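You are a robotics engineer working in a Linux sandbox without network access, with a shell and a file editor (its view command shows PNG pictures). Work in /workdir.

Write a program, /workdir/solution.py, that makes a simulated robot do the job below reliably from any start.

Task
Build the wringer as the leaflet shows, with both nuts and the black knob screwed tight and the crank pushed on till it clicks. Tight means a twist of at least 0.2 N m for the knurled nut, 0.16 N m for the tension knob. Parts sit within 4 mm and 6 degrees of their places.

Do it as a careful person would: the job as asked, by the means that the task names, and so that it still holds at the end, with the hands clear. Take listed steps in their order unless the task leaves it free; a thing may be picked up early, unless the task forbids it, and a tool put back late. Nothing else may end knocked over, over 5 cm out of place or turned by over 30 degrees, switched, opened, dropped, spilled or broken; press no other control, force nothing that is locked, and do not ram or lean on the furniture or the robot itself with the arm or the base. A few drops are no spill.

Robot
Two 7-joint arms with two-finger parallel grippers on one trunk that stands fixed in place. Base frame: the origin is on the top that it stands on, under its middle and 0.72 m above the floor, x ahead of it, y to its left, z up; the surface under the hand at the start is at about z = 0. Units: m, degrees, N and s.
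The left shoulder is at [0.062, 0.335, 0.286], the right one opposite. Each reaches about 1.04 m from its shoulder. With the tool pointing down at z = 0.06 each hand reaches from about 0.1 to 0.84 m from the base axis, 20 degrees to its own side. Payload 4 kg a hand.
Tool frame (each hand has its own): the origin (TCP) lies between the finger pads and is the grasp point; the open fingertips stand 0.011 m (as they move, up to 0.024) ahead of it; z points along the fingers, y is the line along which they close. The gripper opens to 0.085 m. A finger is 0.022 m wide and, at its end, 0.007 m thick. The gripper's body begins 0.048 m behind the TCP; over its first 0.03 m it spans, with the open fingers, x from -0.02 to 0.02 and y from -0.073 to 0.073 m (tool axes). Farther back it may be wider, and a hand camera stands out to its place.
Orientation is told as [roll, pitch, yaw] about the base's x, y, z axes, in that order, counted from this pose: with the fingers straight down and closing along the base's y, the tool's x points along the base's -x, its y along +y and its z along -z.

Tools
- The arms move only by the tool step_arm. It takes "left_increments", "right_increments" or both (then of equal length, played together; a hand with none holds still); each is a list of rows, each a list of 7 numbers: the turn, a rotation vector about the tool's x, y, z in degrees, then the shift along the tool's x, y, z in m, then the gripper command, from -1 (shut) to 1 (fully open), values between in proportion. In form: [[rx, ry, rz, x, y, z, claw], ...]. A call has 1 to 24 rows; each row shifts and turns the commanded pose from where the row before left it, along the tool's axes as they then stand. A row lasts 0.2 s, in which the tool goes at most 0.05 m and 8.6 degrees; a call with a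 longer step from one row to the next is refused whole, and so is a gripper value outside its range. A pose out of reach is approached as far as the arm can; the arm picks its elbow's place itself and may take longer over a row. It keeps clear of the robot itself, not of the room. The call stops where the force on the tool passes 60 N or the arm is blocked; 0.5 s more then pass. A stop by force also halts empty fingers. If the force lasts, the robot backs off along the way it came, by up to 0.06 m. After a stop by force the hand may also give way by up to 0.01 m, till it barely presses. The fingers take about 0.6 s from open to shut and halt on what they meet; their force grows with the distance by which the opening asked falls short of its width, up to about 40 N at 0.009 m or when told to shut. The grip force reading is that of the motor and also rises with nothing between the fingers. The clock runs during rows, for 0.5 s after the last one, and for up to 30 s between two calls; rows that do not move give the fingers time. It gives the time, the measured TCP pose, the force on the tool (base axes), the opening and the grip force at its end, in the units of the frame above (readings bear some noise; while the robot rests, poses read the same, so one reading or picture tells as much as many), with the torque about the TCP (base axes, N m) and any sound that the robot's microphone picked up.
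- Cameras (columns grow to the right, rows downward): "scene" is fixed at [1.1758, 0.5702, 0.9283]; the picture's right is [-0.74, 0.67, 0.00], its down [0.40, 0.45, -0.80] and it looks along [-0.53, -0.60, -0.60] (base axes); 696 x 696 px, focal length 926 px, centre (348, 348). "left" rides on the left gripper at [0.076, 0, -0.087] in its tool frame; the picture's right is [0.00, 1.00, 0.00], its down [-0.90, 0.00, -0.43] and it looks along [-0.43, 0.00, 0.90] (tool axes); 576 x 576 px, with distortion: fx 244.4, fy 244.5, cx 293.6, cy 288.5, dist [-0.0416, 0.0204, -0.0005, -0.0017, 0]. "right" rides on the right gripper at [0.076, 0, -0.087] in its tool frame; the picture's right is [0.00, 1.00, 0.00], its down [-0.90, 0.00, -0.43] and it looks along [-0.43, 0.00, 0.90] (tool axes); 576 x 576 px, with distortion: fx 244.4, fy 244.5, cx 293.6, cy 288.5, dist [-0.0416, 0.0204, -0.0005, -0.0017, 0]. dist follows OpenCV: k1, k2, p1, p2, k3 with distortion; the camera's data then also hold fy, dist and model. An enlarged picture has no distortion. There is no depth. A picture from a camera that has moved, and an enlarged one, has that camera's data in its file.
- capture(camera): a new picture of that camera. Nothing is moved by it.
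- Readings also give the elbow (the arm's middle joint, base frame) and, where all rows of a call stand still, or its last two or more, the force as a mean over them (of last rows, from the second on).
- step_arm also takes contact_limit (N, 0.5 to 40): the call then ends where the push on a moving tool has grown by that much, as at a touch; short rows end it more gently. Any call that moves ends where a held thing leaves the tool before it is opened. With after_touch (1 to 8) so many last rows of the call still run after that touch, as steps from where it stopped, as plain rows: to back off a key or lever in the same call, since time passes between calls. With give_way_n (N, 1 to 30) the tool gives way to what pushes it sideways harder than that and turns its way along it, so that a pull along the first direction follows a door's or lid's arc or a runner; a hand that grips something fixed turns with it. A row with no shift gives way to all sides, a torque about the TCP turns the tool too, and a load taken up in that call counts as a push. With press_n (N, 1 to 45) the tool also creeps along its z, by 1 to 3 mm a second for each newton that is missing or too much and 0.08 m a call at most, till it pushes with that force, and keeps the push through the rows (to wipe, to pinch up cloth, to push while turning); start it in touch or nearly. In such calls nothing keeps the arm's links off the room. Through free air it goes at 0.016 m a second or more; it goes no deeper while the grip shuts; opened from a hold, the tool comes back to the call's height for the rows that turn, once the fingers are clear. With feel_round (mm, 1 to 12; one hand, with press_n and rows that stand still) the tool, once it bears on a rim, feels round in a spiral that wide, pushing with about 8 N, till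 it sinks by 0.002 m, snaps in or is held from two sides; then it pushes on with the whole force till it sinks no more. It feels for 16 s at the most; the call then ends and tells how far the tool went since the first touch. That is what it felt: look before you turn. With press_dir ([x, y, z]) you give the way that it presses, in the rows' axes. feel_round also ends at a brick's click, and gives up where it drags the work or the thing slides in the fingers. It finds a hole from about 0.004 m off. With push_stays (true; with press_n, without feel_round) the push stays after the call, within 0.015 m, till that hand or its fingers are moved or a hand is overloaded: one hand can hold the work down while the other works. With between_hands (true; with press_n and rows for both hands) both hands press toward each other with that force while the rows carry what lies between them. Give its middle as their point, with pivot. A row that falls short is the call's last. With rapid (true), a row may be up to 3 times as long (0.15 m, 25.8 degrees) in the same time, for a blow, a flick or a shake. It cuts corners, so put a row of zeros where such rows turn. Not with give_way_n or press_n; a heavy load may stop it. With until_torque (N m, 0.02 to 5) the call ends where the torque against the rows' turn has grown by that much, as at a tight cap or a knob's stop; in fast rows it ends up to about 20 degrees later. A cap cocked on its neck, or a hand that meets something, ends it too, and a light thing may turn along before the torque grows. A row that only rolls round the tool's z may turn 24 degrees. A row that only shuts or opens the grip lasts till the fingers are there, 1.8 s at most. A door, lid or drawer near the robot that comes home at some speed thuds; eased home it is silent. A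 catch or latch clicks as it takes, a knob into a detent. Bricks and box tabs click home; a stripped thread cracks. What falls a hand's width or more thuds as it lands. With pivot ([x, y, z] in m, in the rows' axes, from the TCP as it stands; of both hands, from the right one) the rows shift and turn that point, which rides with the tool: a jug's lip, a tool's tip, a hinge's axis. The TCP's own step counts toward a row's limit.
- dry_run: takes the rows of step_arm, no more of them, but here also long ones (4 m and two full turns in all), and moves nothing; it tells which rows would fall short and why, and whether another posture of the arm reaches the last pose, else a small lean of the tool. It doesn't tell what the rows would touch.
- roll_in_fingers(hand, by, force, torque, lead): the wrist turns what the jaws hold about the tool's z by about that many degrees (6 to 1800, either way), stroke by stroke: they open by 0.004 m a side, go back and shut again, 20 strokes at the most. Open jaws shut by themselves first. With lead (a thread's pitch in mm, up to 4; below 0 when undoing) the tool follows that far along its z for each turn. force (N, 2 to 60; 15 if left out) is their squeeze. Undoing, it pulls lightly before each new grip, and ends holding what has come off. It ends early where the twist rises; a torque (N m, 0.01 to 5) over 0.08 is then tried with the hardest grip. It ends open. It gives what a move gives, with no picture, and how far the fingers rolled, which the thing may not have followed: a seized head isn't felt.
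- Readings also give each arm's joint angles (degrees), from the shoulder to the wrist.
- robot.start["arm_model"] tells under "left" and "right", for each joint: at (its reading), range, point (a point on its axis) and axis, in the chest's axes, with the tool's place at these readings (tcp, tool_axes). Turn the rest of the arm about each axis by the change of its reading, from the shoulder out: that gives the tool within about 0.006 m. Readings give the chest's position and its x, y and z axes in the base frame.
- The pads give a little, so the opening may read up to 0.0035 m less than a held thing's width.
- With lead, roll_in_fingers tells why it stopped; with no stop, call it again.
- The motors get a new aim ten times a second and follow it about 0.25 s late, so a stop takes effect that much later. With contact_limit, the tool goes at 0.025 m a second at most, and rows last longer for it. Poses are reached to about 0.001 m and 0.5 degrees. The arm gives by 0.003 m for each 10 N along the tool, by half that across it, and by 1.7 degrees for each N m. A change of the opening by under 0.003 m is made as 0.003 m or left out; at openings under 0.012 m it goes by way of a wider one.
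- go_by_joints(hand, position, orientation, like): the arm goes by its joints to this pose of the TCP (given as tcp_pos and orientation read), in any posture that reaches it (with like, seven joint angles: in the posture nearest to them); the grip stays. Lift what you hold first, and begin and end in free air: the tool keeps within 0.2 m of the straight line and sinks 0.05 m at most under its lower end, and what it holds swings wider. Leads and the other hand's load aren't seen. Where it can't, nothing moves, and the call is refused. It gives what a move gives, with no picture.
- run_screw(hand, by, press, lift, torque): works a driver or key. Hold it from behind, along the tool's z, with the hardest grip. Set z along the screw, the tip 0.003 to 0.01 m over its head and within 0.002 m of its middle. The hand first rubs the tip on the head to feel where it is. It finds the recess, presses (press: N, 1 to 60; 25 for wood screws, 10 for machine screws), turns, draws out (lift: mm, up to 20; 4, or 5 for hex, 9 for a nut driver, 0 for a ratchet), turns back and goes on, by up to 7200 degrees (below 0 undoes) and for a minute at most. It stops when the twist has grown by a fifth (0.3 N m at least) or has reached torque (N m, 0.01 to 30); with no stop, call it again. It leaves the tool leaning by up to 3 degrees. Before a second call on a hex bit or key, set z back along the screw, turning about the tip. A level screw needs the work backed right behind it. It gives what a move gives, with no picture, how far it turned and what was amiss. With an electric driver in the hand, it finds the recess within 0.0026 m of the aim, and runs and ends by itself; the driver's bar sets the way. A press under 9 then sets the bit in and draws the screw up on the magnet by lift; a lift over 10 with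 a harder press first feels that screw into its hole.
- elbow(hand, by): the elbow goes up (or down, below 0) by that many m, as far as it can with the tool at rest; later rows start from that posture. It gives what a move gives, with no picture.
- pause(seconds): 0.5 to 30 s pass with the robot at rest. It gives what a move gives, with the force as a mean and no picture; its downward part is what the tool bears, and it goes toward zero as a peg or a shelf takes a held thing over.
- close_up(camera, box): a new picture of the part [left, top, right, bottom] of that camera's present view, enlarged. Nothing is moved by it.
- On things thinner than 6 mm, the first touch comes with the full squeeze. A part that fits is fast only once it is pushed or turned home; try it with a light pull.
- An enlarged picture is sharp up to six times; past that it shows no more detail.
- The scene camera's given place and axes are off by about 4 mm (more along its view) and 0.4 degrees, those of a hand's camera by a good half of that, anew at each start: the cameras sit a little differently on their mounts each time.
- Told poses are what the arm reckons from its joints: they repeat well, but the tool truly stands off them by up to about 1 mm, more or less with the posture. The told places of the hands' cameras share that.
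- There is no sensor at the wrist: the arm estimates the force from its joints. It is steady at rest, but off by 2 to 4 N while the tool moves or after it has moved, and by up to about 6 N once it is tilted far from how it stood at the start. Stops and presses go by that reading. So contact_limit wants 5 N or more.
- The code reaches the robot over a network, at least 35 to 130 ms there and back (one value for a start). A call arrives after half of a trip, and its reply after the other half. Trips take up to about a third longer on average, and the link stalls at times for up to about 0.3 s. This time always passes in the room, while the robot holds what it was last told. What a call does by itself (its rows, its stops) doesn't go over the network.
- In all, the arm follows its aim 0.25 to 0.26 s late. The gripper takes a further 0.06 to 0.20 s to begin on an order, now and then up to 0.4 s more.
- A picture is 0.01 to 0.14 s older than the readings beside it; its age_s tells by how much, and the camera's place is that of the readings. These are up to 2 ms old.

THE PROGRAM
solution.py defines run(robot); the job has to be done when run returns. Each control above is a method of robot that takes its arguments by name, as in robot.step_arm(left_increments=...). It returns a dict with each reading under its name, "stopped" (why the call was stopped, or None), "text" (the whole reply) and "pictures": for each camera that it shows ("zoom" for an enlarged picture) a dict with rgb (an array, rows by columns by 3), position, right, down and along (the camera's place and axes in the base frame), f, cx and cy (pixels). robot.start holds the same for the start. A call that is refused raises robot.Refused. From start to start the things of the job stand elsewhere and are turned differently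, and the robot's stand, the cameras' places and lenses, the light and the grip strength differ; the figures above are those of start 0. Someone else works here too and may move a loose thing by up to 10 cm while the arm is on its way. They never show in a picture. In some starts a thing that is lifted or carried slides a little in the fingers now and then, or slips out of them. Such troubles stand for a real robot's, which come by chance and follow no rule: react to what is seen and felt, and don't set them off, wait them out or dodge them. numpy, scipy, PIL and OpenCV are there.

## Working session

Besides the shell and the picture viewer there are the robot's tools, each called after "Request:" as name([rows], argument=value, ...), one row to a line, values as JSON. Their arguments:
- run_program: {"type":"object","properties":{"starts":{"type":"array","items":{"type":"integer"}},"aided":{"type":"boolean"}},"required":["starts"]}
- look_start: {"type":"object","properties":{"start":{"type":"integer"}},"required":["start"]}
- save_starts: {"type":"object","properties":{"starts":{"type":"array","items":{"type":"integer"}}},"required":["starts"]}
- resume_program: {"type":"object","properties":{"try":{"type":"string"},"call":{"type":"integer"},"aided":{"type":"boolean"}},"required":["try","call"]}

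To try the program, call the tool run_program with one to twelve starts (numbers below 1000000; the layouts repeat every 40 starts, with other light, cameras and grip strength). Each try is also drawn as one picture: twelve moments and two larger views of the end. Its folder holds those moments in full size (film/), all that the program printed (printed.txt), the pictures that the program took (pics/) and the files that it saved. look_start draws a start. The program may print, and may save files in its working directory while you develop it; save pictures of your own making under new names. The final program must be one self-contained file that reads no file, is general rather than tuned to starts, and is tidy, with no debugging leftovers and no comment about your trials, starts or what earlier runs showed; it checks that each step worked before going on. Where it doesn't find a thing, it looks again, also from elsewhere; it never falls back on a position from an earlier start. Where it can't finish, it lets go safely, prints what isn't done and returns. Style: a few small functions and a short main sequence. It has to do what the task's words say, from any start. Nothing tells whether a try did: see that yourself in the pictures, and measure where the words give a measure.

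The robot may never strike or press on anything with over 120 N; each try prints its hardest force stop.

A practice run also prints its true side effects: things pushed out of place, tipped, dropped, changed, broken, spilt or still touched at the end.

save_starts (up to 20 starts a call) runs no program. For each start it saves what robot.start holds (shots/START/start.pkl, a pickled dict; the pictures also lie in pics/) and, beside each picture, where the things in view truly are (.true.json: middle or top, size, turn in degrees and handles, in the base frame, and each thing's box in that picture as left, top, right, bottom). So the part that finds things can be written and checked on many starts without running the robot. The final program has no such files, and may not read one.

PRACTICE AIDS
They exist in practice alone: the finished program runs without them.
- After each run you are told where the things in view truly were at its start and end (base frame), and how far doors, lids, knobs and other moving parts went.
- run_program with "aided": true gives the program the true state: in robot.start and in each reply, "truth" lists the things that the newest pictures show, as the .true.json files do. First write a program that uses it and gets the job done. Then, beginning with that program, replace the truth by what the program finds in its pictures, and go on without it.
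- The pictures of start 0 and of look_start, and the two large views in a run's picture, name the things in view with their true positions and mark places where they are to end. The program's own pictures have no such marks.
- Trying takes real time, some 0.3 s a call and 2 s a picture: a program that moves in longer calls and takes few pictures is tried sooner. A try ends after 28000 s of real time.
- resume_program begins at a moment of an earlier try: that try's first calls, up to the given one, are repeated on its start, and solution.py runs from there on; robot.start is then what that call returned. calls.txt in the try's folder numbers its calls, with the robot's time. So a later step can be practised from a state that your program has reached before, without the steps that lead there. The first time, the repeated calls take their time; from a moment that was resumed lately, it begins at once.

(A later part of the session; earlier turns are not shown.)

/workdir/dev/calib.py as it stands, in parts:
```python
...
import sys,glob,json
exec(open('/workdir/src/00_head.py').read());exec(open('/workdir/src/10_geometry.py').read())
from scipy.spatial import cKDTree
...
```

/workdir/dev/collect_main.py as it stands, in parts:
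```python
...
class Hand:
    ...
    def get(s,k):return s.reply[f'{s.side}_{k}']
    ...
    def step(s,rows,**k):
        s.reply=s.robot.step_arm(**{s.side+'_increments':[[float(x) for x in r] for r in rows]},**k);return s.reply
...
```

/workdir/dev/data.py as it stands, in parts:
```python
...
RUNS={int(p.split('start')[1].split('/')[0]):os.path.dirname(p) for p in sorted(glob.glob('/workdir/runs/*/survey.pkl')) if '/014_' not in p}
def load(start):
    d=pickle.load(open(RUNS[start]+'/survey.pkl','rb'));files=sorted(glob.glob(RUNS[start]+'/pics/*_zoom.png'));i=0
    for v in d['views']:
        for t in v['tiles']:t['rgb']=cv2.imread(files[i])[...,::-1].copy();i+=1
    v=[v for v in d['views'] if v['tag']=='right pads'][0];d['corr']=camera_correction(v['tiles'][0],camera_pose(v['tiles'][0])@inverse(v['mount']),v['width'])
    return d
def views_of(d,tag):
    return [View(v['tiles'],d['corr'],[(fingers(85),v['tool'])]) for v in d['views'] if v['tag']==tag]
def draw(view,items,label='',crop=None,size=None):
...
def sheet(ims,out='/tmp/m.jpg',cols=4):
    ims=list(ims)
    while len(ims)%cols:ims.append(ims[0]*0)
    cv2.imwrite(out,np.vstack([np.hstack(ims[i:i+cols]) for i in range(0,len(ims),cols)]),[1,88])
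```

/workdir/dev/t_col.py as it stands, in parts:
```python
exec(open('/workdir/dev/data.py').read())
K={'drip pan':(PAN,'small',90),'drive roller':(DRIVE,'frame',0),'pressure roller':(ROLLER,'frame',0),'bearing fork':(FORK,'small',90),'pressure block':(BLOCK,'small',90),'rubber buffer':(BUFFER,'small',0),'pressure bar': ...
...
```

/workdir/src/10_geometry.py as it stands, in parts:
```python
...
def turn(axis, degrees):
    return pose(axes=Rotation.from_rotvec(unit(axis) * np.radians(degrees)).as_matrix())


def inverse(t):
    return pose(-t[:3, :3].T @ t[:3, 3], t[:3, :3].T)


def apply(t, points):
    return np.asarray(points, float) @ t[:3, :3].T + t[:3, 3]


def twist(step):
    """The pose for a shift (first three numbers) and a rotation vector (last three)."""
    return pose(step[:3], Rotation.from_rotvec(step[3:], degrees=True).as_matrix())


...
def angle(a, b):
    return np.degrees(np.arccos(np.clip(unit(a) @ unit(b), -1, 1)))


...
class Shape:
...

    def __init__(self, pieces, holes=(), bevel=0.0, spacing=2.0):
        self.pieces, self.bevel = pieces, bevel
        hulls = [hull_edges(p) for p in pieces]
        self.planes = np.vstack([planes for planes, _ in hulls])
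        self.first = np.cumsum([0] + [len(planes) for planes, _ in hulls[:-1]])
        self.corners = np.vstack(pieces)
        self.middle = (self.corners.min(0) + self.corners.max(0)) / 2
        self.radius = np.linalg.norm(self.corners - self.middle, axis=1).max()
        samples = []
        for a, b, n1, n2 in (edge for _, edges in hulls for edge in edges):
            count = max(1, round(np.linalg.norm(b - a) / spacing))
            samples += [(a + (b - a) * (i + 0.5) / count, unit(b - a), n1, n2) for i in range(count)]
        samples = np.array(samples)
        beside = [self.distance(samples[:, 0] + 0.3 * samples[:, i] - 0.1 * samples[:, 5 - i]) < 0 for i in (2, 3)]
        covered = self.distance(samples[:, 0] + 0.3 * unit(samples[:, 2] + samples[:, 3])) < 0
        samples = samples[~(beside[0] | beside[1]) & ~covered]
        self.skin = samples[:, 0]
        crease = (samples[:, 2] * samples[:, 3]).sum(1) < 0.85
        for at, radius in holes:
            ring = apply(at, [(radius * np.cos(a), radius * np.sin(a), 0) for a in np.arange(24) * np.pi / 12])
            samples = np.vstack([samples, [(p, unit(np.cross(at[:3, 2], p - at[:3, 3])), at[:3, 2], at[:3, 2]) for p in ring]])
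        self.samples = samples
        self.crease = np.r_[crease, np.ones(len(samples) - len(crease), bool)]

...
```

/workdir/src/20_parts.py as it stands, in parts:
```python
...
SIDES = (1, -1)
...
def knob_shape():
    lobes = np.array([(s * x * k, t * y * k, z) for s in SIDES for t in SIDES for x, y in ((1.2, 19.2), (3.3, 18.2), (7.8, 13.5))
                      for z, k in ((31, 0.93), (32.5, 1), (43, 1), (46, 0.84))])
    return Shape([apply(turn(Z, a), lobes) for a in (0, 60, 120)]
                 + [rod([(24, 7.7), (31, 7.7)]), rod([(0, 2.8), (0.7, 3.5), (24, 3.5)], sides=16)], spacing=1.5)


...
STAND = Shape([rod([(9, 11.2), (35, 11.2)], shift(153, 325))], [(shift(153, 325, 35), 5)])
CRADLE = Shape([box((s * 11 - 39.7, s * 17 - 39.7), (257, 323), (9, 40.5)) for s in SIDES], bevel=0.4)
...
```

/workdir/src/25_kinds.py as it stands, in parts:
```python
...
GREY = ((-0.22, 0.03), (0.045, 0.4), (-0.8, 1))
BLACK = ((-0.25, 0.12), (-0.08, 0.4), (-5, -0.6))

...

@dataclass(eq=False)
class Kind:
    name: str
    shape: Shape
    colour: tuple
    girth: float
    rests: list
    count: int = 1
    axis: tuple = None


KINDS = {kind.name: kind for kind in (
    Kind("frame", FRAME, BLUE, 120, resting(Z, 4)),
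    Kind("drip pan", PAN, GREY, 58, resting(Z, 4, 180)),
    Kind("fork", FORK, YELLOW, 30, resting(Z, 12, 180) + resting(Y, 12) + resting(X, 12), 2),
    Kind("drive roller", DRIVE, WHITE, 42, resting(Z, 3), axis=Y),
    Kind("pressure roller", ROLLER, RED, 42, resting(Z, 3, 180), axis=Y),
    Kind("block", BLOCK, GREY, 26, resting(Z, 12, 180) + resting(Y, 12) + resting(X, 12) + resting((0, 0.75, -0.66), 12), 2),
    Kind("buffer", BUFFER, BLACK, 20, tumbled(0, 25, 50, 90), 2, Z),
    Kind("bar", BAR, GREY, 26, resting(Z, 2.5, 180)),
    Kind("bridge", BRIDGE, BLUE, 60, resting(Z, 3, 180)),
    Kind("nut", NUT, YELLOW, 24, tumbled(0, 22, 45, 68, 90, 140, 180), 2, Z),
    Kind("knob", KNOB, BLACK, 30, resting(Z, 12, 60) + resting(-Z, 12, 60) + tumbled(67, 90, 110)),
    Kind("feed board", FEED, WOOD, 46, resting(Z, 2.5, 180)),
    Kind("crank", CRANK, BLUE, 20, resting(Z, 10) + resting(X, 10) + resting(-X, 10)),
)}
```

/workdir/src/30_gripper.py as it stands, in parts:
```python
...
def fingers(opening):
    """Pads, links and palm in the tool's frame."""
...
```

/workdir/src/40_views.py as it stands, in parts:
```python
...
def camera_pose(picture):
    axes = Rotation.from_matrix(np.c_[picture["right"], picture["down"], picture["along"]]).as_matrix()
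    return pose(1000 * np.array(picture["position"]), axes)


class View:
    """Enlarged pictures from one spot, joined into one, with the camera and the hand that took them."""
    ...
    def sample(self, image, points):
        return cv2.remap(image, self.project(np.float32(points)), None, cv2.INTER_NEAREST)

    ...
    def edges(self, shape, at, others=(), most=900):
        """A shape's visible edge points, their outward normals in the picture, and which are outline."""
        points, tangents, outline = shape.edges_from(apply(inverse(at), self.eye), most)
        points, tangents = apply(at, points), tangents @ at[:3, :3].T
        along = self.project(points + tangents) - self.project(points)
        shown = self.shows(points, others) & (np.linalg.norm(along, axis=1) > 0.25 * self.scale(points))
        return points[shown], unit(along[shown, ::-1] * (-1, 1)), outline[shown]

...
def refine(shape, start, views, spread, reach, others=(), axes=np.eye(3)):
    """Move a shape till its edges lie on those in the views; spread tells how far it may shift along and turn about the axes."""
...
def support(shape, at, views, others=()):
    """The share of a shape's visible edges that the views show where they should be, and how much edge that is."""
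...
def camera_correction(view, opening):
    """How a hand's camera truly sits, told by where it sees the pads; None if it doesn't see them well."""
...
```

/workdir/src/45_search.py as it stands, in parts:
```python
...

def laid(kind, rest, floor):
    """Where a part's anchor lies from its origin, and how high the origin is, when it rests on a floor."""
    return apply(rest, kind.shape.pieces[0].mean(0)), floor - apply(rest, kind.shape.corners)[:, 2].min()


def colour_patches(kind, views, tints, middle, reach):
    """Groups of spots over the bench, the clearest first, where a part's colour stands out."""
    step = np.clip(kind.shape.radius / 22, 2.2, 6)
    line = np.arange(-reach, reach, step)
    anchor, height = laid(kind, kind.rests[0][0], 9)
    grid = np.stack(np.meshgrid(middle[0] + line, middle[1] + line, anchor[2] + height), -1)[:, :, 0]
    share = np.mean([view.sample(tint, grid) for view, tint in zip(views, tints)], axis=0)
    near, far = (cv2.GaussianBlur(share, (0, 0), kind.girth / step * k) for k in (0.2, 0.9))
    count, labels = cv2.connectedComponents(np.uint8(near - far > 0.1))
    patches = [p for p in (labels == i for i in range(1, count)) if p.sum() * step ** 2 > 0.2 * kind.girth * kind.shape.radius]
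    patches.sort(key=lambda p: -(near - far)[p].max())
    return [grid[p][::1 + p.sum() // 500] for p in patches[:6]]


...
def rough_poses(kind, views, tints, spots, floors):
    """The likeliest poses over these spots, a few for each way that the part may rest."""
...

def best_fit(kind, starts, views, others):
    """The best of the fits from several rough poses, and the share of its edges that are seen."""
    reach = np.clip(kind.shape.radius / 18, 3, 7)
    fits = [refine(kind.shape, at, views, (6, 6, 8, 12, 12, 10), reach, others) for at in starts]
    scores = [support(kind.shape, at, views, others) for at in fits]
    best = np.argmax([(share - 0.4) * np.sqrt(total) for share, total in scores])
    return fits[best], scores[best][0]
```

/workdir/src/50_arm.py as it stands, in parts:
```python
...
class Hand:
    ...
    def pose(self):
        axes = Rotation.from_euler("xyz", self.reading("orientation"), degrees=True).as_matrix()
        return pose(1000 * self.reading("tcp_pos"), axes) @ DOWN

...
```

```bash
cd /workdir && python3 - <<'E'
p='/workdir/src/45_search.py';s=open(p).read()
a=s.index('def best_fit')
s=s[:a]+'''@dataclass
class Fit:
    at: np.ndarray
    share: float
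    amount: float

    @property
    def merit(self):
        return (self.share - 0.35) * np.sqrt(self.amount)


def fit(shape, start, views, others, spread=(6, 6, 8, 12, 12, 10), axes=np.eye(3)):
    at = refine(shape, start, views, spread, min(np.clip(shape.radius / 18, 3, 7), 1.5 * max(spread[:3])), others, axes)
    return Fit(at, *support(shape, at, views, others))


def best(fits):
    return max(fits, key=lambda f: f.merit, default=None)


def shaken(shape, found, views, others, spread=(6, 6, 8, 12, 12, 10), axes=np.eye(3)):
    """A doubtful fit tried anew from poses round it, for as long as that helps."""
    stride = np.minimum(spread, np.r_[9, 9, 9, np.full(3, 1200 / shape.radius)])
    steps = [s * step for step in np.diag(stride) for s in SIDES if step.sum() > 1.6]
    while found.share < 0.7:
        pivot = pose(apply(found.at, shape.middle), axes)
        other = best(fit(shape, pivot @ twist(step) @ inverse(pivot) @ found.at, views, others, spread, axes) for step in steps)
        if other.merit < found.merit + 0.1:
            break
        found = other
    return found


def coloured_share(shape, at, views, tints, others):
    """How much of the inside of a shape's outline has the right colour."""
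    samples = []
    for view, tint in zip(views, tints):
        points, normals, outline = view.edges(shape, at, others, 200)
        if outline.any():
            inside = points - np.clip(shape.radius / 25, 1.5, 4) * normals @ view.camera[:3, :2].T
            samples += [view.sample(tint, inside[None, outline]).mean()]
    return np.mean(samples or [0])


def find(kind, views, middle, reach, board, others, explained):
    """The best fit for a part of this kind within reach of a spot, or None."""
    tints, fits = [view.tint(kind.colour, board, explained) for view in views], []

    def plausible(found):
        bottom = apply(found.at, kind.shape.corners)[:, 2].min()
        return -8 < bottom < middle[2] + 45 and coloured_share(kind.shape, found.at, views, tints, others) > 0.3

    floors = middle[2] + np.array((11,) if kind.shape.radius > 90 else (0, 9))
    for spots in colour_patches(kind, views, tints, middle, reach):
        fits += filter(plausible, [fit(kind.shape, at, views, others) for at in rough_poses(kind, views, tints, spots, floors)])
        if fits and best(fits).share > 0.7:
            break
    found = fits and shaken(kind.shape, best(fits), views, others)
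    return found if found and plausible(found) else None
'''
s=s.replace("anchor, height = laid(kind, kind.rests[0][0], 9)","anchor, height = laid(kind, kind.rests[0][0], middle[2] + 9)")
open(p,'w').write(s)
p='/workdir/dev/data.py';s=open(p).read()
s=s.replace("d['corr']=camera_correction(v['tiles'][0],camera_pose(v['tiles'][0])@inverse(v['mount']),v['width'])","d['corr']=camera_correction(View(v['tiles'],v['mount'],np.eye(4),85),v['width'])")
s=s.replace("View(v['tiles'],d['corr'],[(fingers(85),v['tool'])])","View(v['tiles'],v['mount'],d['corr'],85)")
open(p,'w').write(s)
E
cat > dev/t_find.py <<'E'
exec(open('/workdir/dev/data.py').read())
N={'drip pan':'drip pan','fork':'bearing fork','block':'pressure block','buffer':'rubber buffer','bar':'pressure bar','bridge':'bridge plate','nut':'knurled nut','knob':'tension knob'}
def one(s):
    bad=[]
    d=load(s);F=d['F'];V={t:views_of(d,t) for t in('frame','small','plates')};known=[];out=f'{s}:';t0=time.time()
    for name,tag in(('frame','frame'),('pressure roller','frame'),('drive roller','frame'),('bridge','plates'),('bar','plates'),('feed board','plates'),('drip pan','small'),('crank','small'),('fork','small'),('knob','small'),('block','small'),('buffer','small'),('nut','small')):
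        k=KINDS[name];vs=V[tag];mid={'frame':np.array((420,-305,0)),'small':apply(F,(100,340,0)),'plates':apply(F,(85,-330,0))}[tag]
        for i in range(k.count):
            t=time.time();others=[(q.shape,a) for q,a in known]+([(CRADLE,F),(STAND,F)] if known else [])
            r=find(k,vs,mid,260,F if known else None,others,[(q.shape,a) for q,a in known if q.colour==k.colour])
            if not r:out+=f' **{name} NONE';continue
            at,sc=r.at,r.share;known.append((k,at));c=apply(at,k.shape.middle)
            tr=[x for x in d['truth'] if x['name']==N.get(name,name)]
            if tr:x=min(tr,key=lambda x:np.linalg.norm(np.array(x['centre'])*1000-c));e=np.linalg.norm(np.array(x['centre'])*1000-c);tt=x['tilt']
            else:e=np.linalg.norm(at[:3,3]-F[:3,3]);tt=0
            tilt=angle(at[:3,2],Z) if 'roller' not in name else angle(at[:3,1],Z)
            if name=='buffer':tilt=min(tilt,180-tilt)
            flag=e>7 or (abs(tilt-tt)>7 and name!='crank')
            out+=f" {'**' if flag else ''}{name[:5]} {sc*100:.0f}/{r.amount:.0f}"+(f" e{e:.0f} t{tilt:.0f}/{tt}" if flag else '')+(f"[{time.time()-t:.0f}s]" if time.time()-t>4 else '')
            if flag or sc<0.5:bad+=[draw(v,[(k.shape,at)],f'{s} {name} {sc:.2f}',(c,k.shape.radius*1.4+10),300) for v in vs]
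    print(out,f'({time.time()-t0:.0f}s)',flush=True);return bad
import multiprocessing as mp
cv2.setNumThreads(1)
bad=sum(mp.Pool(2).map(one,[int(a) for a in sys.argv[1:]] or list(RUNS),1),[])
if bad:sheet(bad[:30],cols=6)
E
export OPENBLAS_NUM_THREADS=1; time python3 dev/t_find.py
```

```text
0: frame 70/96 press 76/64 drive 42/68 **bridg 52/61 e7 t2/17 bar 74/53 feed  80/56 drip  51/54 crank 76/53 fork 84/68 fork 84/73 knob 57/72 block 80/60 block 79/64 buffe 91/41 buffe 90/44 nut 76/39 nut 82/42 (17s)
12: frame 74/96 press 81/63 drive 72/68 bridg 82/63 bar 73/53 feed  80/56 **drip  57/55 e6 t8/0 crank 55/50 fork 82/73 fork 72/69 knob 49/61 block 76/56 block 66/57 buffe 92/42 buffe 66/42 nut 63/42 nut 61/46 (26s)
19: frame 75/97 press 82/63 drive 79/67 bridg 83/64 bar 79/53 feed  80/56 drip  66/62 crank 71/53 fork 85/65 fork 85/68 knob 65/71[4s] block 83/55 block 83/61 buffe 92/40 buffe 92/45 nut 87/42 nut 80/42 (15s)
13: frame 64/93 press 49/62 drive 55/68 bridg 64/62 bar 74/53 feed  77/56 drip  72/56 crank 81/53 fork 84/70 fork 82/73 **knob 54/72 e4 t79/90[5s] block 75/66 block 72/56 buffe 87/45 buffe 89/44 nut 65/42 nut 61/42 (26s)
26: frame 50/96 press 76/64 drive 72/68 bridg 78/61 bar 75/53 feed  75/55 drip  64/56 crank 68/48 fork 81/66 fork 83/76 knob 62/69 block 83/57 block 82/58 buffe 83/44 buffe 86/44 nut 80/40 nut 79/42 (17s)
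25: frame 65/94 press 61/63 drive 65/67 bridg 79/61 bar 77/53 feed  79/56 drip  67/51 crank 71/53 fork 86/68 fork 82/78 knob 61/69 block 78/66 block 75/57 buffe 85/44 buffe 89/44 nut 81/42 nut 80/42 (19s)
29: frame 74/95 press 85/64 drive 81/68 bridg 81/61 bar 71/53 feed  67/56 drip  72/56 crank 82/51 fork 88/70 fork 87/66 knob 65/70 block 78/57 block 80/53 buffe 86/42 buffe 96/44 nut 84/39 nut 86/42 (15s)
30: frame 44/97 press 76/63 drive 72/67 bridg 78/61 bar 74/53 feed  79/56 drip  74/56 **crank NONE fork 86/68 fork 87/68 knob 55/76 block 83/59 block 83/57 buffe 88/45 buffe 91/44 nut 82/39 nut 73/40 (15s)
3: frame 67/96 press 54/63 drive 63/67 bridg 64/61 bar 68/53 feed  69/55 drip  65/54 crank 78/50 fork 83/68 fork 86/73 knob 56/72 block 66/61 block 53/64 buffe 65/43 buffe 62/44 **nut 54/39 e6 t14/0 nut 52/46 (31s)
34: frame 74/95 press 85/63 drive 81/68 bridg 85/63 bar 81/53 feed  87/56 drip  68/54 crank 82/53 fork 86/71 fork 89/75 knob 63/75 block 81/58 block 74/57 buffe 86/44 buffe 90/40 nut 78/46 nut 68/39 (17s)
35: frame 67/95 press 80/63 drive 72/67 bridg 89/61 bar 73/53 feed  81/56 drip  73/46 **crank NONE fork 81/73 fork 81/59 knob 54/62[4s] block 74/60 block 78/58 buffe 91/40 buffe 88/44 nut 83/46 nut 86/39 (20s)
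4: frame 72/96 press 80/63 drive 75/68 bridg 89/61 bar 74/53 feed  75/56 drip  67/55 **crank NONE fork 81/58 fork 83/71 **knob NONE block 78/66 block 81/57 buffe 77/44 buffe 82/44 nut 72/42 nut 85/42 (16s)
real	2m8.390s
user	4m0.735s
sys	0m1.182s
```

View /tmp/m.jpg

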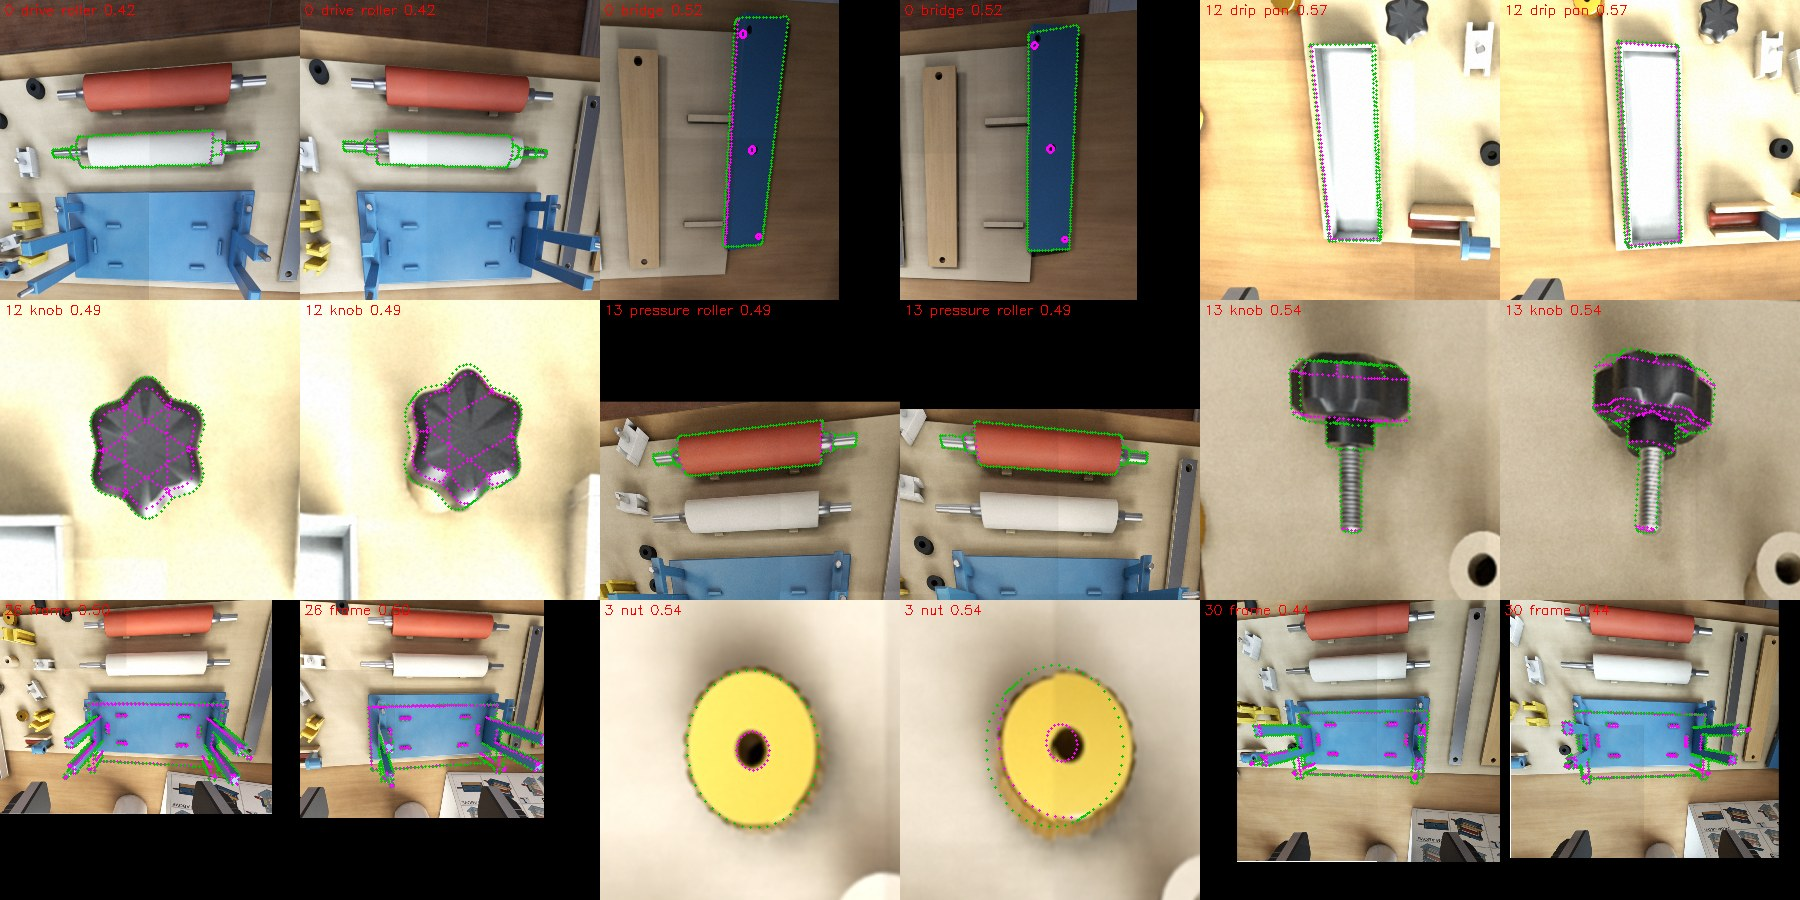

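```bash
cd /workdir && python3 - <<'E'
p='/workdir/src/45_search.py';s=open(p).read()
a=s.index('def fit(');b=s.index('def coloured_share')
s=s[:a]+'''def fit(shape, start, views, others, spread=LOOSELY, axes=np.eye(3)):
    at = refine(shape, start, views, spread, min(np.clip(shape.radius / 18, 3, 7), 1.5 * max(spread[:3])), others, axes)
    return Fit(at, *support(shape, at, views, others))


def best(fits):
    return max(fits, key=lambda f: f.merit, default=None)


def shaken(shape, found, views, others, spread=LOOSELY, axes=None):
    """A doubtful fit tried anew from poses round it, for as long as that helps."""
    while found.share < 0.7:
        pivot = pose(apply(found.at, shape.middle), found.at[:3, :3] if axes is None else axes)
        squares = np.square(apply(inverse(pivot) @ found.at, shape.corners)).max(0)
        strides = np.minimum(spread, np.r_[9, 9, 9, 1200 / np.sqrt(squares.sum() - squares)])
        starts = [pivot @ twist(s * step) @ inverse(pivot) @ found.at for step in np.diag(strides) for s in SIDES if step.sum() > 1.6]
        other = best(fit(shape, start, views, others, spread, pivot[:3, :3]) for start in starts)
        if other.merit < found.merit + 0.1:
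            break
        found = other
    return found


'''+s[b:]
s=s.replace('''

def laid(''','''
LOOSELY = (7, 7, 7, 14, 14, 14)


def laid(''')
s=s.replace('''    found = fits and shaken(kind.shape, best(fits), views, others)
    return found if found and plausible(found) else None
''','''    if not fits:
        return None
    found = shaken(kind.shape, best(fits), views, others)
    found = best([found, fit(kind.shape, found.at @ turn(Z, 180), views, others)])
    return found if plausible(found) else None
''')
s=s.replace("tints, others) > 0.3","tints, others) > 0.15")
open(p,'w').write(s)
E
export OPENBLAS_NUM_THREADS=1; time python3 dev/t_find.py 0 26 30 35 4 12
cat > /tmp/k4.py <<'E'
exec(open('/workdir/dev/data.py').read())
d=load(4);vs=views_of(d,'small');x=[t for t in d['truth'] if t['name']=='tension knob'][0];print(x,d['F'][:3,3])
c=np.array(x['centre'])*1000;ims=[]
for v in vs:
    ims.append(draw(v,[],'',(c,90),400));t=v.tint(BLACK,d['F'],[]);r=v.rgb;v.rgb=np.dstack([t]*3);ims.append(draw(v,[],'',(c,90),400));v.rgb=r
sheet(ims,'/tmp/m2.jpg',4)
E
python3 /tmp/k4.py
```

```text
26: frame 71/94 press 76/64 drive 72/68 bridg 78/61 bar 75/53 feed  75/55 drip  63/56 crank 81/53 fork 81/66 fork 83/76 knob 62/69 block 83/57 block 82/58 buffe 84/44 buffe 86/44 nut 80/39 nut 79/42 (15s)
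0: frame 70/96 press 77/64 drive 42/68 **bridg 52/61 e7 t2/17 bar 74/53 feed  80/56 drip  64/61 crank 76/53 fork 84/68 fork 84/73 knob 57/71 block 80/60 block 79/64 buffe 92/40 buffe 90/44 nut 77/39 nut 82/42 (19s)
30: frame 71/92 press 77/63 drive 72/68 bridg 78/61 bar 74/53 feed  79/56 drip  74/56 crank 78/53 fork 86/68 fork 87/68 knob 55/75 block 82/59 block 83/57 buffe 87/44 buffe 91/44 nut 83/39 nut 72/40 (14s)
35: frame 67/95 press 79/64 drive 74/68 bridg 89/61 bar 73/53 feed  81/56 drip  69/50 crank 77/53 fork 81/73 fork 81/59 knob 54/62 block 74/60 block 78/58 buffe 91/40 buffe 88/44 nut 83/46 nut 86/39 (19s)
4: frame 72/96 press 79/63 drive 73/67 bridg 89/61 bar 73/53 feed  75/56 drip  67/55 crank 77/50 fork 81/58 fork 83/71 **knob 39/55 e306 t69/68 block 78/66 block 81/57 buffe 77/45 buffe 83/43 nut 72/42 nut 85/43 (16s)
12: frame 74/96 press 81/63 drive 77/67 bridg 82/63 bar 73/53 feed  80/56 **drip  57/56 e5 t8/0 crank 75/53 fork 82/73 fork 73/71 knob 49/61 block 76/56 block 66/58[4s] buffe 92/42 buffe 66/42 nut 63/42 nut 61/46 (26s)
{'name': 'tension knob', 'centre': [0.593, 0.149, 0.012], 'size': [0.035, 0.035, 0.046], 'yaw': 113.0, 'tilt': 68, 'foot_top_z': [-0.017, 0.041]} [ 350. -330.    0.]
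real	1m6.920s
user	1m53.768s
sys	0m0.610s
```

View /tmp/m2.jpg

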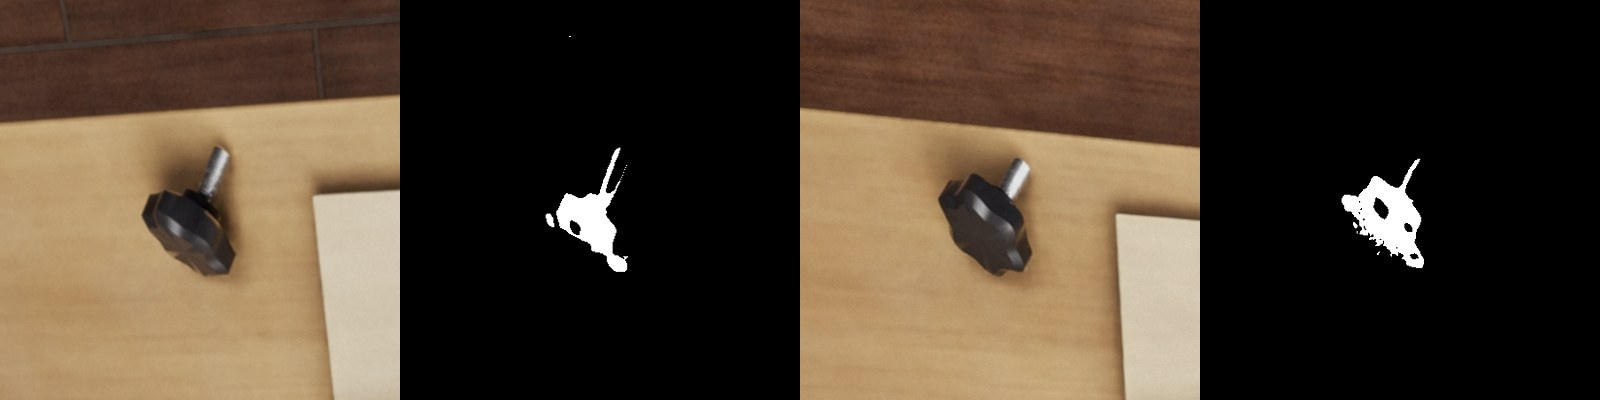

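```bash
cd /workdir && python3 - <<'E'
p='/workdir/src/45_search.py';s=open(p).read()
s=s.replace('''    found = best([found, fit(kind.shape, found.at @ turn(Z, 180), views, others)])
''','''    reversals = [found.at @ pose(offset) @ turn(Z, 180) for offset in (0 * X, kind.shape.middle * (2, 2, 0))]
    found = best([found] + [fit(kind.shape, at, views, others) for at in reversals])
''')
open(p,'w').write(s)
p='/workdir/src/10_geometry.py';s=open(p).read()
s=s.replace("bevel=0.0, spacing=2.0):","bevel=0.0, spacing=2.0, smooth=False):")
s=s.replace("crease = (samples[:, 2] * samples[:, 3]).sum(1) < 0.85","crease = (samples[:, 2] * samples[:, 3]).sum(1) < (-1 if smooth else 0.85)")
open(p,'w').write(s)
p='/workdir/src/20_parts.py';s=open(p).read()
s=s.replace("(24, 3.5)], sides=16)], spacing=1.5)","(24, 3.5)], sides=16)], spacing=1.5, smooth=True)")
open(p,'w').write(s)
p='/workdir/src/25_kinds.py';s=open(p).read()
s=s.replace("BLACK = ((-0.25, 0.12), (-0.08, 0.4), (-5, -0.6))","BLACK = ((-0.25, 0.18), (-0.17, 0.4), (-5, -0.7))")
open(p,'w').write(s)
E
export OPENBLAS_NUM_THREADS=1; time python3 dev/t_find.py
```

```text
0: frame 70/96 press 77/64 drive 78/67 **bridg 52/61 e7 t2/17 bar 74/53 feed  80/56 drip  64/61 crank 76/53 fork 84/68 fork 84/73 knob 60/66 block 80/60 block 79/64 buffe 92/40 buffe 90/44 nut 77/39 nut 82/42 (22s)
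12: frame 74/96 press 81/63 drive 77/67 bridg 82/63 bar 73/53 feed  80/56 **drip  57/56 e5 t8/0 crank 75/53 fork 82/73 fork 73/71 **knob 68/49 e9 t13/0 block 76/56 block 66/58[4s] buffe 92/42 buffe 67/43 nut 63/42 nut 61/46 (27s)
19: frame 75/97 press 82/63 drive 80/67 bridg 83/64 bar 79/53 feed  80/56 drip  66/62 crank 71/53 fork 85/65 fork 85/68 knob 71/66 block 83/55 block 83/61 buffe 92/40 buffe 92/44 nut 87/42 nut 81/42 (11s)
13: frame 64/93[4s] press 50/62 drive 55/68 bridg 64/62 bar 74/53 feed  77/56 drip  73/56 crank 81/53 fork 85/70 fork 82/73 **knob 53/66 e5 t74/90 block 75/66 block 72/56 buffe 88/44 buffe 89/44 nut 65/42 nut 63/42 (28s)
25: frame 65/94 press 61/63 drive 66/67 bridg 79/61 bar 77/53 feed  79/56 drip  65/51 crank 71/53 fork 86/68 fork 82/78 knob 67/63 block 78/66 block 75/57 buffe 85/44 buffe 89/44 nut 82/42 nut 81/42 (18s)
26: frame 71/94 press 76/64 drive 72/68 bridg 78/61 bar 75/53 feed  75/55 drip  63/56 crank 81/53 fork 81/66 fork 83/76 knob 65/66 block 83/57 block 82/58 buffe 84/44 buffe 86/44 nut 80/39 nut 79/42 (18s)
29: frame 74/95 press 85/64 drive 81/68 bridg 82/61 **bar 75/51 e1 t18/0 feed  67/56 drip  72/56 crank 82/51 fork 88/70 fork 87/66 knob 69/64 block 78/57 block 80/53 buffe 86/42 buffe 96/44 nut 84/40 nut 85/42 (14s)
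30: frame 71/92 press 77/63 drive 72/68 bridg 78/61 bar 74/53 feed  79/56 drip  74/56 crank 78/53 fork 86/68 fork 87/68 knob 60/68 block 82/59 block 83/57 buffe 88/45 buffe 91/45 nut 83/39 nut 72/40 (15s)
3: frame 67/96 press 55/63 drive 62/67 bridg 64/61 bar 68/53 feed  69/55 drip  65/55 crank 78/50 fork 83/68 fork 86/73 knob 59/67 block 66/61 block 53/64 buffe 65/44 buffe 60/44 **nut 56/39 e1 t14/0 nut 53/46 (31s)
34: frame 74/95 press 85/63 drive 81/68 bridg 85/63 bar 81/53 feed  87/56 drip  68/54 crank 82/53 fork 86/71 fork 89/75 knob 68/72 block 81/58 block 73/57 buffe 90/40 buffe 86/44 nut 78/46 nut 70/39 (16s)
35: frame 67/95 press 79/64 drive 74/68 bridg 89/61 bar 73/53 feed  81/56 drip  69/50 crank 77/53 fork 81/73 fork 81/59 knob 75/50 block 74/60 block 78/58 buffe 88/44 buffe 91/40 nut 83/46 nut 86/39 (18s)
4: frame 72/96 press 79/63 drive 73/67 bridg 89/61 bar 73/53 feed  75/56 drip  67/55 crank 77/50 fork 81/58 fork 83/71 knob 47/73 block 78/66 block 81/57 buffe 78/44 buffe 82/44 nut 72/42 nut 85/43 (16s)
real	2m4.136s
user	4m2.580s
sys	0m1.206s
```

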